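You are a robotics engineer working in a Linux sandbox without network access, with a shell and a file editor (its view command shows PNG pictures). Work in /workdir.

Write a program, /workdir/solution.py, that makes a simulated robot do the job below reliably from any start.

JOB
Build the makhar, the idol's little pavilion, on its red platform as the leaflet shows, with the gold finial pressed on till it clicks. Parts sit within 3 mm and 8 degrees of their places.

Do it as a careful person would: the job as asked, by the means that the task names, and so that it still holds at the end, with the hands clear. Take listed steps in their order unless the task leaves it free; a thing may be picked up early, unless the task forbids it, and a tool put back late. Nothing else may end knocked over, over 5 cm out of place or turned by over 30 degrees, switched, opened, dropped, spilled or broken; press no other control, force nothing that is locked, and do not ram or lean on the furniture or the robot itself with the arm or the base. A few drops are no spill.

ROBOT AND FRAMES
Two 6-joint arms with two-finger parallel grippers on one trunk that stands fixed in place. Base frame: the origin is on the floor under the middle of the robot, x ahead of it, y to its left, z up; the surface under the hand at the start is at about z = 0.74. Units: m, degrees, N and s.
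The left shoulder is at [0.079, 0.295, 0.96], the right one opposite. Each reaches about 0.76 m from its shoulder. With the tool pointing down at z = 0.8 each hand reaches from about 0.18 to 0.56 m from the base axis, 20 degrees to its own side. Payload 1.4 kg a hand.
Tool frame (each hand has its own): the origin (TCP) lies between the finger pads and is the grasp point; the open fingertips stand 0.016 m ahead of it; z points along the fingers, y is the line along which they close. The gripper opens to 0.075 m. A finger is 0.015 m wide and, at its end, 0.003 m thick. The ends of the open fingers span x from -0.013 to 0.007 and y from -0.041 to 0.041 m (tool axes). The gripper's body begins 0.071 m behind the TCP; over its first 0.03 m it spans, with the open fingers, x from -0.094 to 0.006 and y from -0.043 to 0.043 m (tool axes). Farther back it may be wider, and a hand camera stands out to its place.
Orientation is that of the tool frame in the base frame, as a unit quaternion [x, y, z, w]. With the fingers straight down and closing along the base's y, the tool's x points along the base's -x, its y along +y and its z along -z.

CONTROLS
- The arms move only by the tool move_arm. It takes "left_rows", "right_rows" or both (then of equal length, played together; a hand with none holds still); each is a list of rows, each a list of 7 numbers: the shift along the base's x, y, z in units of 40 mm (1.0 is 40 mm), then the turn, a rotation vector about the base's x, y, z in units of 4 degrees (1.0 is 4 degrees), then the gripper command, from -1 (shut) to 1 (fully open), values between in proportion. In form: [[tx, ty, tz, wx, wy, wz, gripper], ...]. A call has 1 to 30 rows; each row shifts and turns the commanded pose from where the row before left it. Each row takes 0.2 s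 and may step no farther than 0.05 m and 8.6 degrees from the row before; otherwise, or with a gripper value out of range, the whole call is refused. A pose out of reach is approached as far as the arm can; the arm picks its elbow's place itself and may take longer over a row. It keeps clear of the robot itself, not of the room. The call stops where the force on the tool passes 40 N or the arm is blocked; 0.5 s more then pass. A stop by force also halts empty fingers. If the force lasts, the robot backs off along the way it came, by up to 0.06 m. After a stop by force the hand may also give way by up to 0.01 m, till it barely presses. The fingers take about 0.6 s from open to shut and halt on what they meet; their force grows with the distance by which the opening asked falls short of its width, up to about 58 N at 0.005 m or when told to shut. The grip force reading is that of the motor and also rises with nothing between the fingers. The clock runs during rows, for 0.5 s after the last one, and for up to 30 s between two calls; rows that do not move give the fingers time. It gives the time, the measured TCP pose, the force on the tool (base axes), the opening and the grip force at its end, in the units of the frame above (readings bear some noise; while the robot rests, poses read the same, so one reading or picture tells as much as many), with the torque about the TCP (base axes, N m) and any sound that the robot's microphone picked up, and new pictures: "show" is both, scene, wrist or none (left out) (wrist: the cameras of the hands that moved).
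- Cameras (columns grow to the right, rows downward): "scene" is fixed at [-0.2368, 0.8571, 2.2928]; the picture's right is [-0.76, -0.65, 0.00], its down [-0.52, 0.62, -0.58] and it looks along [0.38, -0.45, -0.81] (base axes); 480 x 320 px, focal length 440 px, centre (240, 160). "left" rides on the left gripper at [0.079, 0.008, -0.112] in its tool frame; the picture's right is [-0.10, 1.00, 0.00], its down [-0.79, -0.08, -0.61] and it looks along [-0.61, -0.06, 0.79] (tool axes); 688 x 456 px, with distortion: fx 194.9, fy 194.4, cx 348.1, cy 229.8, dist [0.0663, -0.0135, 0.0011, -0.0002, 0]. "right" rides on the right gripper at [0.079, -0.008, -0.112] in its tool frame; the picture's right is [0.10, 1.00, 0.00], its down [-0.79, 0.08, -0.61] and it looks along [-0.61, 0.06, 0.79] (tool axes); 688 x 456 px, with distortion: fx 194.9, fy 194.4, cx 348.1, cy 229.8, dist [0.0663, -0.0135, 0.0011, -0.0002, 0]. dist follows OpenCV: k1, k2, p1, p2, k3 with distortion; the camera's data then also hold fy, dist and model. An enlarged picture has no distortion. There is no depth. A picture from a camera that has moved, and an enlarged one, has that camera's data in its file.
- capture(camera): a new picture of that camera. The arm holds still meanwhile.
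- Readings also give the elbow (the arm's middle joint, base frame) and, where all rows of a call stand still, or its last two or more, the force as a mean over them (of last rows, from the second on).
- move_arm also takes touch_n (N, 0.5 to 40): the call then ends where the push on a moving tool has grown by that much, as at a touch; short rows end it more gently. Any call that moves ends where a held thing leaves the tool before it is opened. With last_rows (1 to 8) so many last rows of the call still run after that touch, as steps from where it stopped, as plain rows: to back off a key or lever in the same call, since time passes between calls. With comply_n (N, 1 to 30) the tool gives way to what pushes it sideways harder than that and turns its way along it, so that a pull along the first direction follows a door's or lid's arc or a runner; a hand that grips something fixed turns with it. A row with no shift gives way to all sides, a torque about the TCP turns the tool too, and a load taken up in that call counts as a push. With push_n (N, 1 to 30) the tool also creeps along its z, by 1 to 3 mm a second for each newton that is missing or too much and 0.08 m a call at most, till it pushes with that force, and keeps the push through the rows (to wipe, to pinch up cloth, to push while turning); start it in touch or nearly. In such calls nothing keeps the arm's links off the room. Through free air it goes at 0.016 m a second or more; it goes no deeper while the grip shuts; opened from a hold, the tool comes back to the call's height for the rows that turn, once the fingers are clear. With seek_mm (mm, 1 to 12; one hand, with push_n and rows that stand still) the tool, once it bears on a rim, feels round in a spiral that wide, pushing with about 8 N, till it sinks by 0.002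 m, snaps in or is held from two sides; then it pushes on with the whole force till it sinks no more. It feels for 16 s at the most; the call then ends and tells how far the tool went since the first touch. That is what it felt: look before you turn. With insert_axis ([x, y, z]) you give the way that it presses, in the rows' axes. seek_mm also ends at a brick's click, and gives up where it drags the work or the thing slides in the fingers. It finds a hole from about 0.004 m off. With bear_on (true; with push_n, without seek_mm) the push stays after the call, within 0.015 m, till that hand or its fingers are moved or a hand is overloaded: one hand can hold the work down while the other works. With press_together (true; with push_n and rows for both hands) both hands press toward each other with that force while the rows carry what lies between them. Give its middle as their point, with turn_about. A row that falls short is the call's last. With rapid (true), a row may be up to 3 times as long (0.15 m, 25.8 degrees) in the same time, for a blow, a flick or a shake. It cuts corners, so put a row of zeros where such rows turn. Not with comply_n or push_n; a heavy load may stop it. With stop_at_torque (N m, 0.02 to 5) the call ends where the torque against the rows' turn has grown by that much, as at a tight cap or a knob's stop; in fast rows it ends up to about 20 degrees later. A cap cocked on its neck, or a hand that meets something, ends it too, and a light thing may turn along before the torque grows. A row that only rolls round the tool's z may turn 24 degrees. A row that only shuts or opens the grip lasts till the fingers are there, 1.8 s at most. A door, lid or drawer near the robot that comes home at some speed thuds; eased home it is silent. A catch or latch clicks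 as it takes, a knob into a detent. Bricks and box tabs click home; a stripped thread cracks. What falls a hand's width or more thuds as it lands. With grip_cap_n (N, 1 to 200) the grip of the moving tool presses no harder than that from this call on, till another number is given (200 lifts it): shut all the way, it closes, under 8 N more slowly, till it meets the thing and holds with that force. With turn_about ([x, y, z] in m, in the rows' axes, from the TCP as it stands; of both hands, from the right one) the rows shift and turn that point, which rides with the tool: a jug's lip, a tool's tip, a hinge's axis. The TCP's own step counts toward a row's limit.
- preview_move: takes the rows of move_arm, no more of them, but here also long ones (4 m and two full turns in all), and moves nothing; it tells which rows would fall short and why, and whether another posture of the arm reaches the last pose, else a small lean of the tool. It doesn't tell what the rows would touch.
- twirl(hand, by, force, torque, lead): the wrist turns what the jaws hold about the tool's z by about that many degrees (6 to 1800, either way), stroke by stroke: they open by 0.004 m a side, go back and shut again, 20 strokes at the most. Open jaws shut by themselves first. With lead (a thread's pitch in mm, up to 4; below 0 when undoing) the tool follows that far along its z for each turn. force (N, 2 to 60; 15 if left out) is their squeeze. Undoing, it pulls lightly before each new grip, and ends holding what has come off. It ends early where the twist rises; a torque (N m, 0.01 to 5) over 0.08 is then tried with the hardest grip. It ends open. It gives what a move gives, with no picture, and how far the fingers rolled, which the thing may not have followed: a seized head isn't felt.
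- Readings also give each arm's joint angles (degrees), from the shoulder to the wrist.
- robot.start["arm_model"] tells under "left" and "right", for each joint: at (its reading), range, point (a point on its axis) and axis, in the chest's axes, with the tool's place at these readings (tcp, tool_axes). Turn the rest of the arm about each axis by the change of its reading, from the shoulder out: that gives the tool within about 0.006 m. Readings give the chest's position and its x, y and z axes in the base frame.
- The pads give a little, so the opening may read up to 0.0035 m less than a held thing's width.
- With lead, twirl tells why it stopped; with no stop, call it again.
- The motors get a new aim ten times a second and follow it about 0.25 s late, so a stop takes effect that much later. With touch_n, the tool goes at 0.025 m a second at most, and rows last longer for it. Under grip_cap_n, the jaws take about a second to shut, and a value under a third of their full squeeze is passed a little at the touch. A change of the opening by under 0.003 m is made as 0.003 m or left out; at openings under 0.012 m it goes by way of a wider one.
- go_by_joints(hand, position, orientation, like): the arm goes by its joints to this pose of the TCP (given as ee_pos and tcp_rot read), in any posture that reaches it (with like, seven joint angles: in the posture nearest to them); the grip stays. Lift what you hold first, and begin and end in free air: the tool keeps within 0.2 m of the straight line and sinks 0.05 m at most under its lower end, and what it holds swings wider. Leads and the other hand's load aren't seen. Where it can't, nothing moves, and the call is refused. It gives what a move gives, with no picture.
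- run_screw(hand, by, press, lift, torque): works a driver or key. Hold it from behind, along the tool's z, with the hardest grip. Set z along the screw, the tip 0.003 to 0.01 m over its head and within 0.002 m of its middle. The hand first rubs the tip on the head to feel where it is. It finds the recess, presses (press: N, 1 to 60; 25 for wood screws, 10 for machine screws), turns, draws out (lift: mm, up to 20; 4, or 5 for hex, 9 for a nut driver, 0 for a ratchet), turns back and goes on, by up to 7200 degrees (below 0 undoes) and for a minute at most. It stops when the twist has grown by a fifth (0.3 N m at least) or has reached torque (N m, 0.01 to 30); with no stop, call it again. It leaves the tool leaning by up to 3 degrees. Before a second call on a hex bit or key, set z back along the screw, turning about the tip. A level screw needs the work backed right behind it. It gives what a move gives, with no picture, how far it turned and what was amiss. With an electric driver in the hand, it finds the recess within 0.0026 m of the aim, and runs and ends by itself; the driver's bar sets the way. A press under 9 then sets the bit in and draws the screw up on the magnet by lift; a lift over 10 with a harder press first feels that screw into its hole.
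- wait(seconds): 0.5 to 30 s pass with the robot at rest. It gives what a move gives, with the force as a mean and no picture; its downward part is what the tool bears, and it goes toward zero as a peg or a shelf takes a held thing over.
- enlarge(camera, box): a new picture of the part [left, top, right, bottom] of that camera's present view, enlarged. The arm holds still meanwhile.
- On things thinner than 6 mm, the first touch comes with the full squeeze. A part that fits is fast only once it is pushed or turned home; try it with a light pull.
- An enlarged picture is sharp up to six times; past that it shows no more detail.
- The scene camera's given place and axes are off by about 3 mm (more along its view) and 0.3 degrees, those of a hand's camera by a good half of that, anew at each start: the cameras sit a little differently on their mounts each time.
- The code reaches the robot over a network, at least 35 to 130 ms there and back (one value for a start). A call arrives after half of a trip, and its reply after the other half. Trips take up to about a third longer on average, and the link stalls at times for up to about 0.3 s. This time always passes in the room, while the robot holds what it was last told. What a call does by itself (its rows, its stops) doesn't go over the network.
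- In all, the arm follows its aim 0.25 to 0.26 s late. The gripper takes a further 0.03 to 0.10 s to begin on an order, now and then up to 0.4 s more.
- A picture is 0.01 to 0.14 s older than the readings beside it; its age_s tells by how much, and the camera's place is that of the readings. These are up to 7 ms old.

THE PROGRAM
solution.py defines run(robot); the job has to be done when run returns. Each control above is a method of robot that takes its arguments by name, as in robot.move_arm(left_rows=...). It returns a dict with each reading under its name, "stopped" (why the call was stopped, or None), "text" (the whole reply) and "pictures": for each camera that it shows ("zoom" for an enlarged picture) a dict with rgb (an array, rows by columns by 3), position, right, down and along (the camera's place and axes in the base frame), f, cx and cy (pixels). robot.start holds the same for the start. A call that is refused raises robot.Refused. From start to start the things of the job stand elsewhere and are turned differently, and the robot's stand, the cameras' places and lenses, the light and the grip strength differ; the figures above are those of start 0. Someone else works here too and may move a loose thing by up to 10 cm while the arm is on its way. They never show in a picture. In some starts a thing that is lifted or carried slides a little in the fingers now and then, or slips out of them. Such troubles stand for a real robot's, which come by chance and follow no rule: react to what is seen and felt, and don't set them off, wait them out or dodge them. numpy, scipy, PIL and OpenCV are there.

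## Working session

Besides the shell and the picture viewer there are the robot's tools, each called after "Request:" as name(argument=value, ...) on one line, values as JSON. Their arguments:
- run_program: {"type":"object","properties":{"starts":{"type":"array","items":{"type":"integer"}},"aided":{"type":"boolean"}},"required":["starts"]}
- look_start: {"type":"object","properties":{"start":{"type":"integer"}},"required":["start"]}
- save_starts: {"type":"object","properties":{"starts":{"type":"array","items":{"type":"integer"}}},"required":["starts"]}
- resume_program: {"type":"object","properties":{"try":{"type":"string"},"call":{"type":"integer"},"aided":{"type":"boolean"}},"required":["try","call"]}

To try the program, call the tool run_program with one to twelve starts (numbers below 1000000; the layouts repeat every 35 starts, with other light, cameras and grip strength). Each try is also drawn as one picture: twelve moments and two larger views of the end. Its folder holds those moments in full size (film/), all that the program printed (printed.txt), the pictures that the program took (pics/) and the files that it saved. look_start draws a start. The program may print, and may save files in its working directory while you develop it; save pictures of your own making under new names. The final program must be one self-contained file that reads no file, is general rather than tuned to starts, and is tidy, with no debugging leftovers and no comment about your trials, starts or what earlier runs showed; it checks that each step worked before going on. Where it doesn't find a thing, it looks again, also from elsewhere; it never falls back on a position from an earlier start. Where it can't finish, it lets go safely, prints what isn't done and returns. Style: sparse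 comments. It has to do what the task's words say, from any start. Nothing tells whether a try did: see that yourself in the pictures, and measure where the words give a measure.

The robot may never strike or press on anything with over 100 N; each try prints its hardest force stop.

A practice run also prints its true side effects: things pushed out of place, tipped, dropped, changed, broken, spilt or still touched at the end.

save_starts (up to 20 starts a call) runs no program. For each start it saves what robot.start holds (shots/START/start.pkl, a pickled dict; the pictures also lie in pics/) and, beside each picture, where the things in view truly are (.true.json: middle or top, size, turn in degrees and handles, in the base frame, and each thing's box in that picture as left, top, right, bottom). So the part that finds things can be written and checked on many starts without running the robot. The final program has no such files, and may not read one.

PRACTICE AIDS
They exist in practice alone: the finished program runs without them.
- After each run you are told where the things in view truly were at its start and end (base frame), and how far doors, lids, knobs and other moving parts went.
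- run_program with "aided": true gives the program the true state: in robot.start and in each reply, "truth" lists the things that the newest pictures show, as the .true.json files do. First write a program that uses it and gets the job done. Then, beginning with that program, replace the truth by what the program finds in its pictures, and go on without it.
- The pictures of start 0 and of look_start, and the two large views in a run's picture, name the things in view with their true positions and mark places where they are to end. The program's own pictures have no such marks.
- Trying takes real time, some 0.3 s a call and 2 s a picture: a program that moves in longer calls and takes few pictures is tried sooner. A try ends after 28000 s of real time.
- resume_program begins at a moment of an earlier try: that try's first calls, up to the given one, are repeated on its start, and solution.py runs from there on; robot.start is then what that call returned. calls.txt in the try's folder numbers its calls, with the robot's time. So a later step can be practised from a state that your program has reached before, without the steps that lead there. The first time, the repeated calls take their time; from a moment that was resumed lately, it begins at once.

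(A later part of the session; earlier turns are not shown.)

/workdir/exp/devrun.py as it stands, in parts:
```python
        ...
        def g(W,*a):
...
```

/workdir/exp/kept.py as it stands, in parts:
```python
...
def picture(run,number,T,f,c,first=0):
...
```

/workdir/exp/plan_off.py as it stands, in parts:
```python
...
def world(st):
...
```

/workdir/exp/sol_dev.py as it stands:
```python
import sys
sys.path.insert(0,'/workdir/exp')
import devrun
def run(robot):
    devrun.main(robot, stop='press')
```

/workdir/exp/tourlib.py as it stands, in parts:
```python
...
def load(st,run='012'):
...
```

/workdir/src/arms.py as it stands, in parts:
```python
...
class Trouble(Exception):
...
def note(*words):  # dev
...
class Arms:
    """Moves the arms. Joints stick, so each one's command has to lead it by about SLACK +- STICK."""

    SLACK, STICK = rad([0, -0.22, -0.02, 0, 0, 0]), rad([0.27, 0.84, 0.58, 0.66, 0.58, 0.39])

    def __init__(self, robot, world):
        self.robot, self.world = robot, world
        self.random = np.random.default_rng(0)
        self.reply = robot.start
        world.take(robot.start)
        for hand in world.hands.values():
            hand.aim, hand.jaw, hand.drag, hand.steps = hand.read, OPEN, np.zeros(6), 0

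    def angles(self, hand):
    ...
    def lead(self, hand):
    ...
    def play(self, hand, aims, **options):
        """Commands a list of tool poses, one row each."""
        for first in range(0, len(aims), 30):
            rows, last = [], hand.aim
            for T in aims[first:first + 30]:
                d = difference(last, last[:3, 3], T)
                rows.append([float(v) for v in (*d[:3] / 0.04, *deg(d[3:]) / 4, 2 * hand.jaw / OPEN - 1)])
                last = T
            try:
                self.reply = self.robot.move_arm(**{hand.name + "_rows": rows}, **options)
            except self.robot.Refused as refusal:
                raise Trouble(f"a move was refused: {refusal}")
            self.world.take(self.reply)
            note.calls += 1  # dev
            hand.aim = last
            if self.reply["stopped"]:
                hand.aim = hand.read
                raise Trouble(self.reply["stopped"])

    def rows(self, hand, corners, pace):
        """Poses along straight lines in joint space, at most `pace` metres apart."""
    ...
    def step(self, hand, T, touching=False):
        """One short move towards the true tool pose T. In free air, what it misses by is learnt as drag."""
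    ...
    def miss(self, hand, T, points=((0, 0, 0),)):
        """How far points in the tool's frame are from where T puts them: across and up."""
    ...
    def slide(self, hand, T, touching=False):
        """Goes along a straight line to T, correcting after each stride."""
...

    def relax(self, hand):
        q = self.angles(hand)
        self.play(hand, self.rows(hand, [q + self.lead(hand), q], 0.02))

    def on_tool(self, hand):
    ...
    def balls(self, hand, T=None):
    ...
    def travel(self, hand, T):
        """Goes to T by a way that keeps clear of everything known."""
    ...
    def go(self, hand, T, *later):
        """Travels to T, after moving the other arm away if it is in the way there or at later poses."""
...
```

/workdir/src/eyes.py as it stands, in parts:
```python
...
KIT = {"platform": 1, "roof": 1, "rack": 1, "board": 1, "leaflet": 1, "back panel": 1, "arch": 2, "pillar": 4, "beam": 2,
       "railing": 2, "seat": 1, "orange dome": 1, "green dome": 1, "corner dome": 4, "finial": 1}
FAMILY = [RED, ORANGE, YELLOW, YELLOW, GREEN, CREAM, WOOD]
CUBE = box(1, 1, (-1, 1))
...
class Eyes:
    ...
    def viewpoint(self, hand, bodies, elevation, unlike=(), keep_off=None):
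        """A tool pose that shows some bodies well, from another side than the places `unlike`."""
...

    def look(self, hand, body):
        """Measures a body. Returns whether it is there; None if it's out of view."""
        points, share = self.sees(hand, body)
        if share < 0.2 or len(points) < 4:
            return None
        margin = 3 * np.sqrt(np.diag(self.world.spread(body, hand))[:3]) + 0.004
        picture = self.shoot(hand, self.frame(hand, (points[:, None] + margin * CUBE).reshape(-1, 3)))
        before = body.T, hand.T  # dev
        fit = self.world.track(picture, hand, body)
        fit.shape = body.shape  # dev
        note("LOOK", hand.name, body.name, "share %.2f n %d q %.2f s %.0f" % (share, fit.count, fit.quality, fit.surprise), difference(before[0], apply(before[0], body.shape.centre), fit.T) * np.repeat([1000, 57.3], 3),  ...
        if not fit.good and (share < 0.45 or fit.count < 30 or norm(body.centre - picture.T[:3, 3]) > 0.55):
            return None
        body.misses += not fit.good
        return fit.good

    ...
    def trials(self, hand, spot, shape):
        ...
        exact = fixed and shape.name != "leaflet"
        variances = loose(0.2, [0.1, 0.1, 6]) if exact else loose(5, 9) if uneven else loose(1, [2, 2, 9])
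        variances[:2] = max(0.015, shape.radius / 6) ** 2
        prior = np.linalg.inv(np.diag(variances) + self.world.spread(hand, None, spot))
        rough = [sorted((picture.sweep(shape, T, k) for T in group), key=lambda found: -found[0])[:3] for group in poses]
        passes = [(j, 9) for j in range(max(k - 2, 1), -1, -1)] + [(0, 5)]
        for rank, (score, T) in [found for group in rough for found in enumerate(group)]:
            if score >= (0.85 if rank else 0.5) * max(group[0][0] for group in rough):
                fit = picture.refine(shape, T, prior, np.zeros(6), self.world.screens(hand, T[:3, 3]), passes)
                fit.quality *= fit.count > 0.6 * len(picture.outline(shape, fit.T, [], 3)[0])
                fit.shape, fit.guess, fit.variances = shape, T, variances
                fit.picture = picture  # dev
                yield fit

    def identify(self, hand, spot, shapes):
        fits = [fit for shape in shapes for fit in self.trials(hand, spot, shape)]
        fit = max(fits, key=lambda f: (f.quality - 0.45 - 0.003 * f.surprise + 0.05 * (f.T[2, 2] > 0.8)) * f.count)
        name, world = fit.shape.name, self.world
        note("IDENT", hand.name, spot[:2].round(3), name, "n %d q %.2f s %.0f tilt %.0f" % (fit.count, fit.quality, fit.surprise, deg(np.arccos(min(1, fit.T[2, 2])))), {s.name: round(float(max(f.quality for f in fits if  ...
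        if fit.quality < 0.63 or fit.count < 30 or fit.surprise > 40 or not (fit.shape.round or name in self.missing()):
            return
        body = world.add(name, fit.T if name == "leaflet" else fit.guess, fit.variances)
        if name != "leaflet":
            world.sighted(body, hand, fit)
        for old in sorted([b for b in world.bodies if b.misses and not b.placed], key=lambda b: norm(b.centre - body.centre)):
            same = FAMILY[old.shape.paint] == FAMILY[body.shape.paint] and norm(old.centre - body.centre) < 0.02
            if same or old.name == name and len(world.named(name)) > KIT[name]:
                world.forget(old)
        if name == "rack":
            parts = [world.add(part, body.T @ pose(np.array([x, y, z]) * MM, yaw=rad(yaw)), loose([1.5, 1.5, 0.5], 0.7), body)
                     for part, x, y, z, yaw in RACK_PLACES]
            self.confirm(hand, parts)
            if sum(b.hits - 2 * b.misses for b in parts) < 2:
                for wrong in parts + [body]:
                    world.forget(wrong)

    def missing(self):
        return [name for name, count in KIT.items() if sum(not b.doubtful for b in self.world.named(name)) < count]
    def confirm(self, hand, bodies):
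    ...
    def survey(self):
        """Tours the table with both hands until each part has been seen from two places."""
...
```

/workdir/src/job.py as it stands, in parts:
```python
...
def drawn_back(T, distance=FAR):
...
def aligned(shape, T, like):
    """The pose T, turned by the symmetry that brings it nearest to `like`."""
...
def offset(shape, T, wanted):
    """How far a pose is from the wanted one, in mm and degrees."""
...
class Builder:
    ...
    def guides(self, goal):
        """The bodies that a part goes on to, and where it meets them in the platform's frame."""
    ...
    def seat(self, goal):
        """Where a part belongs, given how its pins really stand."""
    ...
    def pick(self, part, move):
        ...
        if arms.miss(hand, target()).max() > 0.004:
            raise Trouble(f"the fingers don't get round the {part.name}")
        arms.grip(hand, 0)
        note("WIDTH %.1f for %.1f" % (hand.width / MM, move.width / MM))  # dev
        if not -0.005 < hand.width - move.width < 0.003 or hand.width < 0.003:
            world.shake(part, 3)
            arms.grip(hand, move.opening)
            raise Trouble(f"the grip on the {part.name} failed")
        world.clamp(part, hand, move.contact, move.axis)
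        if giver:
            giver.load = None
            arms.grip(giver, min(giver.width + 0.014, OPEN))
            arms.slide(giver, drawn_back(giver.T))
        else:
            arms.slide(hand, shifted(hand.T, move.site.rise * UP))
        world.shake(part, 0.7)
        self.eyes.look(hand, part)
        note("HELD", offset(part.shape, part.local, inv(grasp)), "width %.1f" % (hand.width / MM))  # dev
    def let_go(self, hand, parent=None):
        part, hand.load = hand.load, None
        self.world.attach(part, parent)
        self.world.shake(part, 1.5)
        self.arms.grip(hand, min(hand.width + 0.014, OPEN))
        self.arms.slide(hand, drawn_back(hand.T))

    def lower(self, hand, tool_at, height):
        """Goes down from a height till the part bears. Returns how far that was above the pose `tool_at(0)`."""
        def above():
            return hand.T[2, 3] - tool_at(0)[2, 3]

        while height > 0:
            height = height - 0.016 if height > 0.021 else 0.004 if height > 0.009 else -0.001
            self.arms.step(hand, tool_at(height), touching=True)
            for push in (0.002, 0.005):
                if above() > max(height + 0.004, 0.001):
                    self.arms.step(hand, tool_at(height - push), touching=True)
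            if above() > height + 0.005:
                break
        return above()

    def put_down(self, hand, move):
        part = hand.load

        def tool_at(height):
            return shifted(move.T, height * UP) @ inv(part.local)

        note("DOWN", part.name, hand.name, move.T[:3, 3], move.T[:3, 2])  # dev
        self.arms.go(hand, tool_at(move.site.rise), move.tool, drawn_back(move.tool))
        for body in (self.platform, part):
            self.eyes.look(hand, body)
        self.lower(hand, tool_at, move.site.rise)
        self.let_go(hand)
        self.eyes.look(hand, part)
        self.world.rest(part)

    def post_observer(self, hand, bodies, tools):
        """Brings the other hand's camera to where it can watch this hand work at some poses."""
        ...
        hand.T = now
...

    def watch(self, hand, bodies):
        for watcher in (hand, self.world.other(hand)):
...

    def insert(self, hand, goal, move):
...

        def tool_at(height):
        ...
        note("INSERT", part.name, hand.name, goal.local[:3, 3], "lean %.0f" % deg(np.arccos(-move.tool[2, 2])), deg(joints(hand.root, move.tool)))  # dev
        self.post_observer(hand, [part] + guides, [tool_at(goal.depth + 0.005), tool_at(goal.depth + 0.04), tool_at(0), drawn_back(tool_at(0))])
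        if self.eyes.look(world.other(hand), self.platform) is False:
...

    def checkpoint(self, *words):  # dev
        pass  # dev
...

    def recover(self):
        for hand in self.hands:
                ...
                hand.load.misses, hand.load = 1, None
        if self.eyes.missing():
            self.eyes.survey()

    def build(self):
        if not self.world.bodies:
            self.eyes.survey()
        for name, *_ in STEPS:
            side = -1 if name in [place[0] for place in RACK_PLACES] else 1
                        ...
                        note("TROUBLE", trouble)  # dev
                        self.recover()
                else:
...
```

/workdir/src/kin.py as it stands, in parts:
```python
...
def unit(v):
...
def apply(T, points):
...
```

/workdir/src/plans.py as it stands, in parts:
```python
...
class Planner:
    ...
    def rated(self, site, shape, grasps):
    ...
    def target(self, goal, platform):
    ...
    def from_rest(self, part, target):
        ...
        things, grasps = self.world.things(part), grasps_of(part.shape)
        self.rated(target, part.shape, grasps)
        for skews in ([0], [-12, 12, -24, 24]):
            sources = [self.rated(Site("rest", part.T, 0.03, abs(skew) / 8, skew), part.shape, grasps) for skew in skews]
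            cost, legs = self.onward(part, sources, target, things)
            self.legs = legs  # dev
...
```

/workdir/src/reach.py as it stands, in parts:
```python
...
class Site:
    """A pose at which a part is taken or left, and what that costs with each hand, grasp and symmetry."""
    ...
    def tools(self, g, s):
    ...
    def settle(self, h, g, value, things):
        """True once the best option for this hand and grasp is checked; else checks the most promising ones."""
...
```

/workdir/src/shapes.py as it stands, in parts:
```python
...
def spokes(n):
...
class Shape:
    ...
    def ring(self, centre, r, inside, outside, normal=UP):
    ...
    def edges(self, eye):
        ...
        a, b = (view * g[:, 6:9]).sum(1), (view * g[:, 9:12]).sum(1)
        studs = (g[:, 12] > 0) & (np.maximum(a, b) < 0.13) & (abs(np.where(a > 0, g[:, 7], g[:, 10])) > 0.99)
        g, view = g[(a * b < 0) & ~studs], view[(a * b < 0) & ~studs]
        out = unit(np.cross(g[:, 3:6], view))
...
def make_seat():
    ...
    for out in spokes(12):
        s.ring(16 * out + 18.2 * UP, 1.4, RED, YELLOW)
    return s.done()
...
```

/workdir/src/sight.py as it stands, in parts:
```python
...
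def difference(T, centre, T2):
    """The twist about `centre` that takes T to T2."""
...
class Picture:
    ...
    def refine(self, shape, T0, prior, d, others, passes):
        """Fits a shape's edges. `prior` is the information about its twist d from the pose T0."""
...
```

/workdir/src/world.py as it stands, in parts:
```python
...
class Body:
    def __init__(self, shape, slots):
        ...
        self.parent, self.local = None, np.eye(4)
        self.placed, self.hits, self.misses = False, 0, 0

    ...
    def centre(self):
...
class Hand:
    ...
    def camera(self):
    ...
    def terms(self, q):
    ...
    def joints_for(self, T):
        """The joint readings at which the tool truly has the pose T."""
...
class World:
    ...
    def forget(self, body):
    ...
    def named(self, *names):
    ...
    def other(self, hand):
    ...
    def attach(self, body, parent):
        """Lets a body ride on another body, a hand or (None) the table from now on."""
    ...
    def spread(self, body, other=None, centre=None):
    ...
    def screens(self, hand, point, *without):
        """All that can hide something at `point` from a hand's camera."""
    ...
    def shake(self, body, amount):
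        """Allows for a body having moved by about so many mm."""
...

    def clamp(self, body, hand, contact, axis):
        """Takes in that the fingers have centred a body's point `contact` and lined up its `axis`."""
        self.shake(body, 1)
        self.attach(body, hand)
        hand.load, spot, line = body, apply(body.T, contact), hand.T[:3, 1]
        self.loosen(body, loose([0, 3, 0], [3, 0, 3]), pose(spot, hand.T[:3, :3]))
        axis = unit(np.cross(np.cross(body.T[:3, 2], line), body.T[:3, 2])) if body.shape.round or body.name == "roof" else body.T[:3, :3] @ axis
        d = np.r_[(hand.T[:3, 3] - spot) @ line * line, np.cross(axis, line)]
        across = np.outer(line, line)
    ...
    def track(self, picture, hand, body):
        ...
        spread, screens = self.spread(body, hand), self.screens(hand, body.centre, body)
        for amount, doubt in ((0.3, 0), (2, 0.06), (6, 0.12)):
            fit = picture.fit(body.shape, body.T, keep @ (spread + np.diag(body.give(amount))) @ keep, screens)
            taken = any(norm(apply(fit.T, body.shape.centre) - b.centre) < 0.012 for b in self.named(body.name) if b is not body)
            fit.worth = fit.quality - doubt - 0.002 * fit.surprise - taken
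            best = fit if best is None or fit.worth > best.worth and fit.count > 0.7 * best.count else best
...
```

View /tmp/a.png

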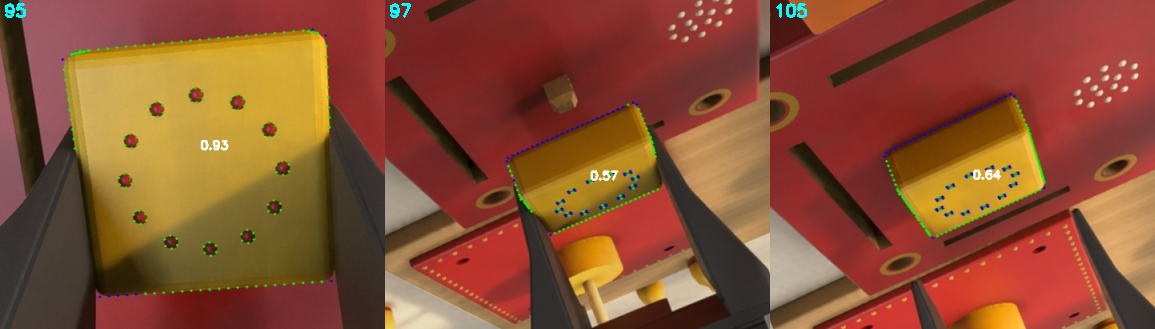

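```bash
cd /workdir && cp -r src /tmp/src_016 && python3 - <<'E'
import re
def sub(f,a,b,n=1):
    s=open(f).read(); assert s.count(a)>=1,(f,a); assert n==0 or s.count(a)==n,(f,a,s.count(a)); open(f,'w').write(s.replace(a,b))
open('tools/ed.py','w').write('''def sub(f,a,b,n=1):
    f='/workdir/src/'+f+'.py' if '/' not in f else f
    s=open(f).read(); assert s.count(a)>=1,(f,a); assert n==0 or s.count(a)==n,(f,a,s.count(a)); open(f,'w').write(s.replace(a,b))
def between(f,a,b,new):
    """replace from the start of a up to the start of b (None: the end)"""
    f='/workdir/src/'+f+'.py' if '/' not in f else f
    s=open(f).read(); assert s.count(a)==1,(f,a,s.count(a)); i=s.index(a); j=len(s) if b is None else s.index(b,i+1); open(f,'w').write(s[:i]+new+s[j:])
''')
import sys; sys.path.insert(0,'tools')
from ed import *
sub('shapes','''        studs = (g[:, 12] > 0) & (np.maximum(a, b) < 0.13) & (abs(np.where(a > 0, g[:, 7], g[:, 10])) > 0.99)
''','''        facing = abs(np.where(a[:, None] > 0, g[:, 6:8], g[:, 9:11])) > 0.99
        studs = (g[:, 12] > 0) & (np.maximum(a, b) < facing @ ([0.2, 0.2] if self.name == "platform" else [0, 0.13]))
''')
sub('shapes','s.ring(16 * out + 18.2 * UP, 1.4, RED, YELLOW)','s.ring(16 * out + 18.2 * UP, 1.4, RED, YELLOW, 0.5 * UP)')
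sub('world','''    def clamp(self, body, hand, contact, axis):
        """Takes in that the fingers have centred a body's point `contact` and lined up its `axis`."""
        self.shake(body, 1)
        self.attach(body, hand)
        hand.load, spot, line = body, apply(body.T, contact), hand.T[:3, 1]
''','''    def clamp(self, body, hand, spot, axis):
        """Takes in that the fingers have centred a body at `spot` and lined up its `axis`."""
        self.shake(body, 1)
        self.attach(body, hand)
        hand.load, line = body, hand.T[:3, 1]
''')
sub('world','''        axis = unit(np.cross(np.cross(body.T[:3, 2], line), body.T[:3, 2])) if body.shape.round or body.name == "roof" else body.T[:3, :3] @ axis
''','''        if body.shape.round or body.name == "roof":
            axis = unit(np.cross(np.cross(body.T[:3, 2], line), body.T[:3, 2]))
''')
sub('world','((0.3, 0), (2, 0.06), (6, 0.12))','((0.3, 0), (2, 0.08), (6, 0.13))')
sub('world','fit.worth = fit.quality - doubt - 0.002','fit.worth = fit.quality - doubt * (1 + (body.placed or body.name == "platform")) - 0.002')
sub('world','self.placed, self.hits, self.misses = False, 0, 0','self.placed, self.hits, self.misses, self.views = False, 0, 0, []')
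sub('arms','''    SLACK, STICK = rad([0, -0.22, -0.02, 0, 0, 0]), rad([0.27, 0.84, 0.58, 0.66, 0.58, 0.39])
''','''    SLACK, STICK = rad([0, -0.22, -0.02, 0, 0, 0]), rad([0.27, 0.84, 0.58, 0.66, 0.58, 0.39])
    STIFFNESS = np.array([80, 80, 80, 10, 10, 10])
''')
sub('arms','''            hand.aim = last
''','''            if any(w in self.reply["text"] for w in ("reach", "sound", "heard", "click", "thud")) or self.reply["stopped"]: note("TEXT", self.reply["stopped"], [l for l in self.reply["text"].split("\\n") if not l.startswith(("left_", "right_", "chest", "time"))], [k for k in self.reply if not k.startswith(("left_", "right_", "chest", "time"))])  # dev
            hand.aim = last
''')
sub('arms','''    def relax(self, hand):
        q = self.angles(hand)
        self.play(hand, self.rows(hand, [q + self.lead(hand), q], 0.02))
''','''    def bear(self, hand, T, force, stir=0.0):
        """Aims so far beyond the tool pose T that the held part presses straight down with a force, stirring it sideways."""
        q, arm = hand.joints_for(T), T[:3, :3] @ hand.load.local[:3, 3]
        forces = stir * np.vstack([spokes(5), spokes(5)[::-1], 0 * UP])[0 if stir else -1:] - force * UP
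        give = np.hstack([forces, np.cross(arm, forces)]) @ hand.terms(q)[:, 6:12] / self.STIFFNESS
        aims = np.clip(q + self.SLACK + hand.drag + give, LOW, HIGH)
        self.play(hand, self.rows(hand, [self.angles(hand) + self.lead(hand), *aims], 0.014))
        note("BEAR", hand.name, force, difference(T, T[:3, 3], hand.T) * np.repeat([1000, 57.3], 3), self.reply[hand.name + "_ft_force"], "w %.1f" % (hand.width / MM))  # dev

    def relax(self, hand):
        q = self.angles(hand)
        self.play(hand, self.rows(hand, [q + self.lead(hand), q + self.SLACK], 0.02))
''')
sub('eyes','''                fit = picture.refine(shape, T, prior, np.zeros(6), self.world.screens(hand, T[:3, 3]), passes)
''','''                screens = self.world.screens(hand, T[:3, 3], *[b for b in self.world.bodies if b.doubtful])
                fit = picture.refine(shape, T, prior, np.zeros(6), screens, passes)
''')
sub('eyes','''            if sum(b.hits - 2 * b.misses for b in parts) < 2:
                for wrong in parts + [body]:
                    world.forget(wrong)
''','''            if sum(b.hits - 2 * b.misses for b in parts) < 2:
                for wrong in parts + [body]:
                    world.forget(wrong)
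        return body
''')
sub('eyes','''    def look(self, hand, body):
''','''    def approach(self, body, elevation=55):
        """Brings the camera of a free hand to where it shows a body well, from a new side."""
        views = [(*self.viewpoint(hand, [body], elevation, body.views[-3:]), hand) for hand in self.world.hands.values() if not hand.load]
        _, T, hand = min(views, key=lambda view: view[0])
        if T is not None and norm(T - hand.T) > 0.01:
            hand.jaw = OPEN
            self.arms.go(hand, T)
        body.views.append(hand.camera[:3, 3])
        return hand

    def look(self, hand, body):
''')
open('src/eyes.py','a').write('''
    def inspect(self, body):
        """Tells from close by what a small yellow part is, and which way up."""
        hand = self.approach(body)
        body.misses += 1
        found = self.identify(hand, body.centre, [SHAPES[name] for name in YELLOWS if (name == "seat") == (body.name == "seat")])
        if found:
            found.views, found.hits = body.views, body.hits + 1
        else:
            body.misses -= 1
            self.confirm(hand, [body])

    def take_stock(self, *needed):
        """Searches until the needed things, or else all, are found."""
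        for again in range(3):
            self.survey()
            unsure = again and set(YELLOWS) & set(self.missing())
            for body in sorted(self.world.named(*YELLOWS), key=lambda b: b.centre[1]):
                if body.parent is None and body in self.world.bodies and (unsure or not body.views):
                    self.inspect(body)
            if not set(needed or KIT) & set(self.missing()):
                return
''')
sub('eyes','''FAMILY = [''','''YELLOWS = ("seat", "corner dome", "finial")
FAMILY = [''')
between('job','    def lower(self','    def put_down','''    def lower(self, hand, tool_at, height, forces=(2.5,)):
        """Goes down from a height till the part bears. Returns how far that was above the pose `tool_at(0)`."""
        def above():
            return hand.T[2, 3] - tool_at(0)[2, 3]

        while height > 0:
            height = min(above(), height - 0.016 if height > 0.021 else 0.004 if height > 0.009 else -0.001)
            self.arms.step(hand, tool_at(height), touching=True)
            for force in forces:
                if above() > max(height + 0.004 * (height > 0), 0.0006 * force - MM):
                    self.arms.bear(hand, tool_at(above() - MM), force, 0.5)
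            if above() > height + 0.005:
                break
        return above()

''')
sub('job','''        world.clamp(part, hand, move.contact, move.axis)
''','''        T = aligned(part.shape, part.T, move.T)
        world.clamp(part, hand, apply(T, move.contact), T[:3, :3] @ move.axis)
''')
sub('job','''        part, hand.load = hand.load, None
        self.world.attach(part, parent)
''','''        self.arms.relax(hand)
        part, hand.load = hand.load, None
        self.world.attach(part, parent)
''')
between('job','    def post_observer','    def watch','''    def post_observer(self, hand, bodies, tools, unlike=()):
        """Brings the other hand's camera to where it can watch this hand work at some poses."""
        observer, now = self.world.other(hand), hand.T
        hand.T = tools[0]
        swept = self.arms.balls(hand, np.array([*tools, now])) + [0, 0, 0, 0.009]
        cost, T = self.eyes.viewpoint(observer, bodies, 30, [hand.camera[:3, 3], *unlike], swept)
        hand.T = now
        note("OBSERVER %.1f" % cost, None if T is None else T[:3, 3])  # dev
        if T is not None and norm(T - observer.T) > 0.01:
            observer.jaw = OPEN
            self.arms.travel(observer, T)

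''')
between('job','''        self.post_observer(hand, [part] + guides''','    def checkpoint','''        tools, tried = [tool_at(goal.depth + 0.005), tool_at(goal.depth + 0.04), tool_at(0), drawn_back(tool_at(0))], []
        forces = (2.5, 5) if len(guides) == 1 else (2.5,)
        self.post_observer(hand, [part] + guides, tools)
        if self.eyes.look(world.other(hand), self.platform) is False:
            raise Trouble("the platform isn't where it was")
        arms.go(hand, tool_at(goal.depth + 0.018))
        for attempt in range(6):
            if attempt % 2 == 0:
                self.post_observer(hand, [part] + guides, tools, tried)
                tried.append(world.other(hand).camera[:3, 3])
            world.shake(part, 0.5)
            self.watch(hand, guides + [part])
            hover = tool_at(goal.depth + 0.004)
            far = arms.miss(hand, hover).max() > 0.008
            arms.settle(hand, hover, (goal.slack, 1.8), apply(part.local, ends))
            if far:
                self.watch(hand, guides[:2] + [part])
                arms.settle(hand, tool_at(goal.depth + 0.004), (goal.slack, 1.8), apply(part.local, ends))
            note("HOVER", difference(hand.T, part.T[:3, 3], tool_at(goal.depth)) * np.repeat([-1000, -57.3], 3), "sd", np.sqrt(np.diag(world.spread(part, guides[0], part.T[:3, 3])))[:3] / MM)  # dev
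            arms.step(hand, tool_at(goal.depth - 0.006), touching=True)
            for force in forces:
                if above() > goal.depth - 0.0045:
                    arms.bear(hand, tool_at(above() - MM), force, 0.6)
            note("ENTRY", difference(hand.T, part.T[:3, 3], tool_at(goal.depth)) * np.repeat([-1000, -57.3], 3))  # dev
            if part.name == "finial":
                if above() < goal.depth - 0.003 and self.press(hand, tool_at):
                    break
            elif above() < goal.depth - 0.0045 and self.lower(hand, tool_at, above(), (2.5, 5)) < 0.003:
                break
            note("BLOCKED %.1f of %.1f" % (above() / MM, goal.depth / MM))  # dev
            arms.slide(hand, tool_at(goal.depth + 0.004), touching=True)
        else:
            raise Trouble(f"the {part.name} won't go in")
        note("SEATED", difference(hand.T, part.T[:3, 3], tool_at(0)) * np.repeat([-1000, -57.3], 3))  # dev
        self.let_go(hand, self.platform)
        self.watch(hand, [self.platform, part])
        for _ in range(2):
            if not self.sits(part, goal):
                world.shake(part, 1.5)
                self.eyes.confirm(self.eyes.approach(part, 25), {self.platform, part, *guides})
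        note("PLACED", part.name, offset(part.shape, part.local, goal.local), difference(goal.local, goal.local[:3, 3], aligned(part.shape, part.local, goal.local)) * np.repeat([1000, 57.3], 3), part.misses)  # dev
        if not self.sits(part, goal):
            raise Trouble(f"the {part.name} doesn't sit right")
        goal.part, part.placed = part, True

    def sits(self, part, goal):
        return not part.misses and (offset(part.shape, part.T, self.seat(goal)) < (3, 7)).all()

    def press(self, hand, tool_at):
        """Presses the held part down harder and harder. Returns whether it clicked."""
        self.checkpoint("press", hand)  # dev
        for force in (6, 11, 16, 21, 26, 31):
            if "click" in self.arms.reply["text"] or self.arms.miss(hand, tool_at(0))[0] > 0.008:
                break
            self.arms.bear(hand, tool_at(0), force)
        note("CLICK", "click" in self.arms.reply["text"], force)  # dev
        return "click" in self.arms.reply["text"]

''')
sub('job','''        if self.eyes.missing():
            self.eyes.survey()

    def build(self):
        if not self.world.bodies:
            self.eyes.survey()
''','''        if name in self.eyes.missing():
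            self.eyes.take_stock(name)

    def build(self):
        if not self.world.bodies:
            self.eyes.take_stock()
''')
sub('job','def recover(self):','def recover(self, name):'); sub('job','self.recover()','self.recover(name)')
sub('plans','''            sources = [self.rated(Site("rest", part.T, 0.03, abs(skew) / 8, skew), part.shape, grasps) for skew in skews]
''','''            sources = [self.rated(Site("rest", part.T, rise, abs(skew) / 8, skew), part.shape, grasps) for skew in skews]
''')
sub('plans','''        self.rated(target, part.shape, grasps)
        for skews''','''        self.rated(target, part.shape, grasps)
        rise = target.rise if norm(part.T[:3, 3] - target.T[:3, 3]) < target.rise else 0.03
        for skews''')
E
sed -i "s/, stop='press'//" exp/sol_dev.py && cp exp/sol_dev.py solution.py && cd src && python3 -c "import job"
```

```text
(no output)
```

Request:
run_program(starts=[0,3,31,2,5,8])

```text
start 0: the program ran to its end; ended at 957 s after 868 calls; force stops 0; side effects: none; picture: runs/018_start0/film.png
truly, at the start (base frame, m): red platform middle [0.49, 0.071, 0.759], turned -92.0 degrees; yellow seat middle [0.322, 0.242, 0.761], turned -16.0 degrees; green back panel middle [0.483, -0.335, 0.812], turned 0.0 degrees; green railing middle [0.438, -0.125, 0.779], turned -90.0 degrees; green railing middle [0.438, -0.225, 0.779], turned -90.0 degrees; cream pillar middle [0.61, -0.345, 0.859], turned -90.0 degrees; cream pillar middle [0.61, -0.265, 0.859], turned -90.0 degrees; cream pillar middle [0.61, -0.185, 0.859], turned -90.0 degrees; cream pillar middle [0.61, -0.105, 0.859], turned -90.0 degrees; red beam middle [0.334, -0.175, 0.766], turned -90.0 degrees; orange arch middle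 [0.493, -0.18, 0.783], turned -90.0 degrees; red beam middle [0.388, -0.175, 0.766], turned -90.0 degrees; orange arch middle [0.549, -0.18, 0.783], turned -90.0 degrees; red roof middle [0.543, 0.315, 0.794], turned -90.0 degrees; yellow corner dome middle [0.345, 0.467, 0.768], turned 77.0 degrees; yellow corner dome middle [0.47, 0.474, 0.768], turned -78.0 degrees
truly, at the end (base frame, m): red platform middle [0.489, 0.071, 0.759], turned -92.0 degrees; yellow seat middle [0.495, 0.07, 0.777], turned 88.0 degrees; green back panel middle [0.544, 0.069, 0.816], turned 88.0 degrees; green railing middle [0.493, 0.149, 0.783], turned -2.0 degrees; green railing middle [0.486, -0.007, 0.783], turned 178.0 degrees; cream pillar middle [0.541, -0.009, 0.857], turned -62.0 degrees; cream pillar middle [0.431, -0.005, 0.857], turned -33.0 degrees; cream pillar middle [0.437, 0.151, 0.857], turned -63.0 degrees; cream pillar middle [0.548, 0.147, 0.857], turned -77.0 degrees; red beam middle [0.492, 0.149, 0.924], turned -2.0 degrees; orange arch middle [0.545, 0.069, 0.915], turned -92.0 degrees; red beam middle [0.487, -0.006, 0.924], turned 178.0 degrees; orange arch middle [0.434, 0.074, 0.915], turned -92.0 degrees; red roof middle [0.489, 0.071, 0.984], turned -93.0 degrees; yellow corner dome middle [0.431, -0.005, 0.964], turned 60.0 degrees; yellow corner dome middle [0.541, -0.009, 0.964], turned -80.0 degrees
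e Trouble(f"the {name} isn't in place")
arms.Trouble: the finial isn't in place

start 3: the program ran to its end; ended at 1072 s after 1060 calls; force stops 0; side effects: makhar cupola is still touched; makhar finial is still touched; picture: runs/018_start3/film.png
truly, at the start (base frame, m): red platform middle [0.507, 0.05, 0.759], turned -94.0 degrees; yellow seat middle [0.32, 0.241, 0.761], turned 140.0 degrees; green back panel middle [0.483, -0.335, 0.812], turned 0.0 degrees; green railing middle [0.438, -0.125, 0.779], turned -90.0 degrees; green railing middle [0.438, -0.225, 0.779], turned -90.0 degrees; cream pillar middle [0.61, -0.345, 0.859], turned -90.0 degrees; cream pillar middle [0.61, -0.265, 0.859], turned -90.0 degrees; cream pillar middle [0.61, -0.185, 0.859], turned -90.0 degrees; cream pillar middle [0.61, -0.105, 0.859], turned -90.0 degrees; red beam middle [0.334, -0.175, 0.766], turned -90.0 degrees; orange arch middle [0.493, -0.18, 0.783], turned -90.0 degrees; red beam middle [0.388, -0.175, 0.766], turned -90.0 degrees; orange arch middle [0.549, -0.18, 0.783], turned -90.0 degrees; red roof middle [0.543, 0.315, 0.794], turned -90.0 degrees; yellow corner dome middle [0.423, 0.523, 0.756], turned -150.0 degrees; yellow corner dome middle [0.37, 0.449, 0.768], turned 33.0 degrees
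truly, at the end (base frame, m): red platform middle [0.506, 0.05, 0.759], turned -94.0 degrees; yellow seat middle [0.511, 0.049, 0.777], turned -94.0 degrees; green back panel middle [0.565, 0.046, 0.816], turned 86.0 degrees; green railing middle [0.511, 0.128, 0.783], turned -4.0 degrees; green railing middle [0.501, -0.028, 0.783], turned 176.0 degrees; cream pillar middle [0.555, -0.031, 0.858], turned -63.0 degrees; cream pillar middle [0.455, 0.132, 0.858], turned -50.0 degrees; cream pillar middle [0.565, 0.125, 0.858], turned -95.0 degrees; cream pillar middle [0.445, -0.024, 0.858], turned -93.0 degrees; red beam middle [0.509, 0.129, 0.924], turned -4.0 degrees; orange arch middle [0.56, 0.047, 0.916], turned -93.0 degrees; red beam middle [0.5, -0.027, 0.924], turned 177.0 degrees; orange arch middle [0.449, 0.055, 0.916], turned -94.0 degrees; red roof middle [0.504, 0.051, 0.984], turned -94.0 degrees; yellow corner dome middle [0.444, -0.024, 0.964], turned 145.0 degrees; yellow corner dome middle [0.554, -0.031, 0.964], turned 65.0 degrees
e Trouble(f"the {name} isn't in place")
arms.Trouble: the finial isn't in place

start 31: the program ran to its end; ended at 746 s after 757 calls; force stops 0; side effects: none; picture: runs/018_start31/film.png
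truly, at the start (base frame, m): red platform middle [0.466, -0.055, 0.759], turned 168.0 degrees; yellow seat middle [0.353, 0.14, 0.761], turned -90.0 degrees; green back panel middle [0.483, -0.435, 0.812], turned 0.0 degrees; green railing middle [0.438, -0.225, 0.779], turned -90.0 degrees; green railing middle [0.438, -0.325, 0.779], turned -90.0 degrees; cream pillar middle [0.61, -0.445, 0.859], turned -90.0 degrees; cream pillar middle [0.61, -0.365, 0.859], turned -90.0 degrees; cream pillar middle [0.61, -0.285, 0.859], turned -90.0 degrees; cream pillar middle [0.61, -0.205, 0.859], turned -90.0 degrees; red beam middle [0.334, -0.275, 0.766], turned -90.0 degrees; orange arch middle [0.493, -0.28, 0.783], turned -90.0 degrees; red beam middle [0.388, -0.275, 0.766], turned -90.0 degrees; orange arch middle [0.549, -0.28, 0.783], turned -90.0 degrees; red roof middle [0.543, 0.215, 0.794], turned -90.0 degrees; yellow corner dome middle [0.467, 0.359, 0.768], turned 111.0 degrees; yellow corner dome middle [0.373, 0.434, 0.756], turned 126.0 degrees
truly, at the end (base frame, m): red platform middle [0.465, -0.056, 0.759], turned 169.0 degrees; yellow seat middle [0.464, -0.061, 0.777], turned 169.0 degrees; green back panel middle [0.454, -0.11, 0.816], turned -11.0 degrees; green railing middle [0.541, -0.072, 0.783], turned -101.0 degrees; green railing middle [0.388, -0.042, 0.783], turned 79.0 degrees; cream pillar middle [0.552, -0.017, 0.857], turned -71.0 degrees; cream pillar middle [0.378, -0.096, 0.857], turned 3.0 degrees; cream pillar middle [0.531, -0.125, 0.857], turned -26.0 degrees; cream pillar middle [0.398, 0.013, 0.857], turned -27.0 degrees; red beam middle [0.388, -0.042, 0.924], turned 79.0 degrees; orange arch middle [0.475, -0.003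, 0.915], turned 169.0 degrees; red beam middle [0.542, -0.072, 0.924], turned -101.0 degrees; orange arch middle [0.456, -0.111, 0.915], turned 169.0 degrees; red roof middle [0.465, -0.057, 0.984], turned 169.0 degrees; yellow corner dome middle [0.355, 0.134, 0.768], turned 84.0 degrees; yellow corner dome middle [0.373, 0.434, 0.756], turned 126.0 degrees
uble(f"the {name} isn't in place")
arms.Trouble: the corner dome isn't in place

start 2: the program ran to its end; ended at 492 s after 549 calls; force stops 0; side effects: makhar seat is still touched; picture: runs/018_start2/film.png
truly, at the start (base frame, m): red platform middle [0.464, 0.014, 0.759], turned -102.0 degrees; yellow seat middle [0.301, 0.184, 0.759], turned 50.0 degrees; green back panel middle [0.483, -0.385, 0.812], turned 0.0 degrees; green railing middle [0.438, -0.175, 0.779], turned -90.0 degrees; green railing middle [0.438, -0.275, 0.779], turned -90.0 degrees; cream pillar middle [0.61, -0.395, 0.859], turned -90.0 degrees; cream pillar middle [0.61, -0.315, 0.859], turned -90.0 degrees; cream pillar middle [0.61, -0.235, 0.859], turned -90.0 degrees; cream pillar middle [0.61, -0.155, 0.859], turned -90.0 degrees; red beam middle [0.334, -0.225, 0.766], turned -90.0 degrees; orange arch middle [0.493, -0.23, 0.783], turned -90.0 degrees; red beam middle [0.388, -0.225, 0.766], turned -90.0 degrees; orange arch middle [0.549, -0.23, 0.783], turned -90.0 degrees; red roof middle [0.543, 0.265, 0.794], turned -90.0 degrees; yellow corner dome middle [0.314, 0.441, 0.768], turned -72.0 degrees; yellow corner dome middle [0.351, 0.5, 0.756], turned -177.0 degrees
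truly, at the end (base frame, m): red platform middle [0.464, 0.014, 0.759], turned -102.0 degrees; yellow seat middle [0.469, 0.015, 0.792], turned -12.0 degrees; green back panel middle [0.483, -0.385, 0.812], turned 0.0 degrees; green railing middle [0.438, -0.175, 0.779], turned -90.0 degrees; green railing middle [0.438, -0.275, 0.779], turned -90.0 degrees; cream pillar middle [0.61, -0.395, 0.859], turned -90.0 degrees; cream pillar middle [0.61, -0.315, 0.859], turned -90.0 degrees; cream pillar middle [0.61, -0.235, 0.859], turned -90.0 degrees; cream pillar middle [0.61, -0.155, 0.859], turned -90.0 degrees; red beam middle [0.334, -0.225, 0.766], turned -90.0 degrees; orange arch middle [0.493, -0.23, 0.783], turned -90.0 degrees; red beam middle [0.388, -0.225, 0.766], turned -90.0 degrees; orange arch middle [0.549, -0.23, 0.783], turned -90.0 degrees; red roof middle [0.543, 0.265, 0.794], turned -90.0 degrees; yellow corner dome middle [0.314, 0.441, 0.768], turned -72.0 degrees; yellow corner dome middle [0.351, 0.5, 0.756], turned -177.0 degrees
ise Trouble(f"the {name} isn't in place")
arms.Trouble: the seat isn't in place

start 5: the program ran to its end; ended at 352 s after 414 calls; force stops 0; side effects: none; picture: runs/018_start5/film.png
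truly, at the start (base frame, m): red platform middle [0.438, -0.104, 0.759], turned -8.0 degrees; yellow seat middle [0.278, 0.086, 0.761], turned -15.0 degrees; green back panel middle [0.433, -0.485, 0.812], turned 0.0 degrees; green railing middle [0.388, -0.275, 0.779], turned -90.0 degrees; green railing middle [0.388, -0.375, 0.779], turned -90.0 degrees; cream pillar middle [0.56, -0.495, 0.859], turned -90.0 degrees; cream pillar middle [0.56, -0.415, 0.859], turned -90.0 degrees; cream pillar middle [0.56, -0.335, 0.859], turned -90.0 degrees; cream pillar middle [0.56, -0.255, 0.859], turned -90.0 degrees; red beam middle [0.284, -0.325, 0.766], turned -90.0 degrees; orange arch middle [0.443, -0.33, 0.783], turned -90.0 degrees; red beam middle [0.338, -0.325, 0.766], turned -90.0 degrees; orange arch middle [0.499, -0.33, 0.783], turned -90.0 degrees; red roof middle [0.493, 0.165, 0.794], turned -90.0 degrees; yellow corner dome middle [0.312, 0.366, 0.756], turned -176.0 degrees; yellow corner dome middle [0.444, 0.383, 0.75], turned 6.0 degrees
truly, at the end (base frame, m): red platform middle [0.438, -0.104, 0.759], turned -8.0 degrees; yellow seat middle [0.439, -0.099, 0.777], turned -98.0 degrees; green back panel middle [0.446, -0.05, 0.816], turned -8.0 degrees; green railing middle [0.361, -0.093, 0.783], turned -98.0 degrees; green railing middle [0.515, -0.116, 0.783], turned 82.0 degrees; cream pillar middle [0.523, -0.061, 0.857], turned -15.0 degrees; cream pillar middle [0.508, -0.17, 0.857], turned -19.0 degrees; cream pillar middle [0.56, -0.335, 0.859], turned -90.0 degrees; cream pillar middle [0.369, -0.039, 0.857], turned -99.0 degrees; red beam middle [0.284, -0.325, 0.766], turned -90.0 degrees; orange arch middle [0.443, -0.33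, 0.783], turned -90.0 degrees; red beam middle [0.338, -0.325, 0.766], turned -90.0 degrees; orange arch middle [0.499, -0.33, 0.783], turned -90.0 degrees; red roof middle [0.493, 0.165, 0.794], turned -90.0 degrees; yellow corner dome middle [0.312, 0.366, 0.756], turned -176.0 degrees; yellow corner dome middle [0.444, 0.383, 0.75], turned 6.0 degrees
e Trouble(f"the {name} isn't in place")
arms.Trouble: the pillar isn't in place

start 8: the program ran to its end; ended at 941 s after 821 calls; force stops 0; side effects: none; picture: runs/018_start8/film.png
truly, at the start (base frame, m): red platform middle [0.551, 0.115, 0.759], turned -86.0 degrees; yellow seat middle [0.328, 0.291, 0.761], turned -136.0 degrees; green back panel middle [0.483, -0.285, 0.812], turned 0.0 degrees; green railing middle [0.438, -0.075, 0.779], turned -90.0 degrees; green railing middle [0.438, -0.175, 0.779], turned -90.0 degrees; cream pillar middle [0.61, -0.295, 0.859], turned -90.0 degrees; cream pillar middle [0.61, -0.215, 0.859], turned -90.0 degrees; cream pillar middle [0.61, -0.135, 0.859], turned -90.0 degrees; cream pillar middle [0.61, -0.055, 0.859], turned -90.0 degrees; red beam middle [0.334, -0.125, 0.766], turned -90.0 degrees; orange arch middle [0.493, -0.13, 0.783], turned -90.0 degrees; red beam middle [0.388, -0.125, 0.766], turned -90.0 degrees; orange arch middle [0.549, -0.13, 0.783], turned -90.0 degrees; red roof middle [0.544, 0.425, 0.794], turned -93.0 degrees; yellow corner dome middle [0.402, 0.592, 0.75], turned 20.0 degrees; yellow corner dome middle [0.522, 0.572, 0.756], turned -5.0 degrees
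truly, at the end (base frame, m): red platform middle [0.551, 0.115, 0.759], turned -86.0 degrees; yellow seat middle [0.556, 0.116, 0.777], turned 4.0 degrees; green back panel middle [0.601, 0.118, 0.816], turned 94.0 degrees; green railing middle [0.546, 0.193, 0.783], turned 4.0 degrees; green railing middle [0.556, 0.037, 0.783], turned 4.0 degrees; cream pillar middle [0.611, 0.041, 0.857], turned -61.0 degrees; cream pillar middle [0.501, 0.034, 0.857], turned -72.0 degrees; cream pillar middle [0.491, 0.19, 0.857], turned -42.0 degrees; cream pillar middle [0.601, 0.197, 0.857], turned -72.0 degrees; red beam middle [0.546, 0.194, 0.924], turned 3.0 degrees; orange arch middle [0.496, 0.113, 0.915], turned -86.0 degrees; red beam middle [0.556, 0.038, 0.924], turned 3.0 degrees; orange arch middle [0.606, 0.119, 0.915], turned -87.0 degrees; red roof middle [0.551, 0.116, 0.984], turned -86.0 degrees; yellow corner dome middle [0.491, 0.191, 0.964], turned -176.0 degrees; yellow corner dome middle [0.563, 0.194, 0.964], turned -54.0 degrees
uble(f"the {name} isn't in place")
arms.Trouble: the orange dome isn't in place
```

```bash
cd /workdir && python3 tools/sum.py 018 | sed -E 's/CRASH Traceback \(most recent call last\)://' | cut -c1-1300
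```

```text
018_start0 98:sea L 0.3/2 | 132:bac R 0.5/1 | 169:rai L 1.1/0 | 208:rai Rb 0.7/0 | 258:pil L 1.1/0 | 293:pil R 0.6/0 | 327:pil R 0.4/0 | 359:pil Rb 0.6/0 | 400:bea L 1.0/0 | 440:bea R 0.5/0 | 480:arc R 1.9/0 | 515:arc R 1.7/0 | 548:roo L 0.8/0 | 586:cor L 1.6/2 | 617:cor Lb 2.2/1 | 658:cor L 1.1/1 | 694:cor L 1.3/1 | 727:ora L 1.3/0 | 764:gre L 2.3/1 | 800:fin LvL{828 don't get round the finial}L{836 don't get round the finial}L{844 don't get round the finial}L{852 don't get round the finial}L{860 don't get round the finial}L{868 don't get round the finial}  END placed 19 real 1825 cpu 41 sim 957 mem 155
018_start2 127:sea LARbbbbbb{210 the seat won't go in}bbbbbb{278 the seat won't go in}bbbbbb{340 the seat won't go in}bbbbbb{418 the seat won't go in}bbbbbb{481 the seat won't go in}bbbbbb{549 the seat won't go in}  END placed 0 real 875 cpu 21 sim 492 mem 150
018_start3 216:sea L 0.5/1 | 254:bac R 0.5/0 | 289:rai L 0.7/1 | 326:rai R 0.5/0 | 366:pil Rb 1.7/0 | 413:pil R 0.5/0 | 446:pil R 0.5/0 | 482:pil R 0.8/0 | 520:bea L 0.7/0 | 557:bea R 0.7/0 | 598:arc R 0.2/0 | 633:arc R 0.3/0 | 674:roo L 0.5/0 | 710:cor L 1.6/2 | 749:cor L 0.7/2 | 785:cor L 0.9/2 | 821:cor L 1.1/3 | 855:ora L 2.0/0 | 891:gre L 2.8/1 | 926:fin L | 950:pre {955 se is now the measured one} | 975:pre {980 se is now the measured one} | 991:pre {996 se is now the measured one} | 1007:pre {1012 se is now the measured one} | 1023:pre {1028 se is now the measured one} | 1039:pre {1044 se is now the measured one} | 1055:pre {1060 se is now the measured one}  END placed 19 real 2882 cpu 53 sim 1072 mem 151
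018_start31 121:sea R 0.3/1 | 156:bac R 0.4/0 | 191:rai R 0.6/0 | 227:rai R 0.3/0 | 262:pil Rb 1.2/0 | 306:pil R 0.7/0 | 337:pil Rbbbb 0.8/0 | 403:pil Rbb 1.2/1 | 452:bea R 0.7/0 | 481:bea R 1.3/0 | 520:arc R 1.0/0 | 560:arc R 0.9/0 | 595:roo L 1.0/0 | 637:cor L{644  on the corner dome failed}LvR{702  get round the corner dome}R{716  get round the corner dome}R{730  get round the corner dome}R{745  get round the corner dome}R{757  get round the corner dome}  END placed 13 real 1137 cpu 44 sim 746 mem 158
018_start5 121:sea R 0.4/0 | 152:bac R 3.1/3{191 ck panel doesn't sit right}L 0.5/0 | 231:rai Rb 0.5/0 | 280:rai R 0.6/0 | 311:pil R 0.8/0 | 348:pil R 0.6/0 | 379:pil R 0.5/0 | 413:pil R{414 free way for the right arm}R{414 free way for the right arm}R{414 free way for the right arm}R{414 free way for the right arm}R{414 free way for the right arm}R{414 free way for the right arm}R{414 free way for the right arm}R{414 free way for the right arm}  END placed 7 real 554 cpu 26 sim 351 mem 153
018_start8 90:sea Lb 0.5/0 | 135:bac RAL 2.2/2 | 183:rai L 0.4/1 | 219:rai L 2.6/2 | 253:pil L 0.6/0 | 286:pil R 0.2/0 | 321:pil R 0.4/0 | 352:pil R 0.6/0 | 387:bea L 0.9/0 | 427:bea L 0.9/0 | 469:arc RAL 0.5/0 | 518:arc R 1.3/0 | 555:roo L 0.7/0 | 594:cor L 1.0/2 | 628:cor L 2.3/2 | 659:cor L 1.3/2 | 691:cor LvL{722  get round the corner dome}L{730  get round the corner dome}R 1.0/2 | 762:ora L{772  get round the orange dome}L{780  get round the orange dome}L{788  get round the orange dome}L{796  get round the orange dome}L{804  get round the orange dome}L{812  get round the orange dome}L{813 se is now the measured one}L{821  get round the orange dome}  END placed 17 real 1962 cpu 45 sim 940 mem 155
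```

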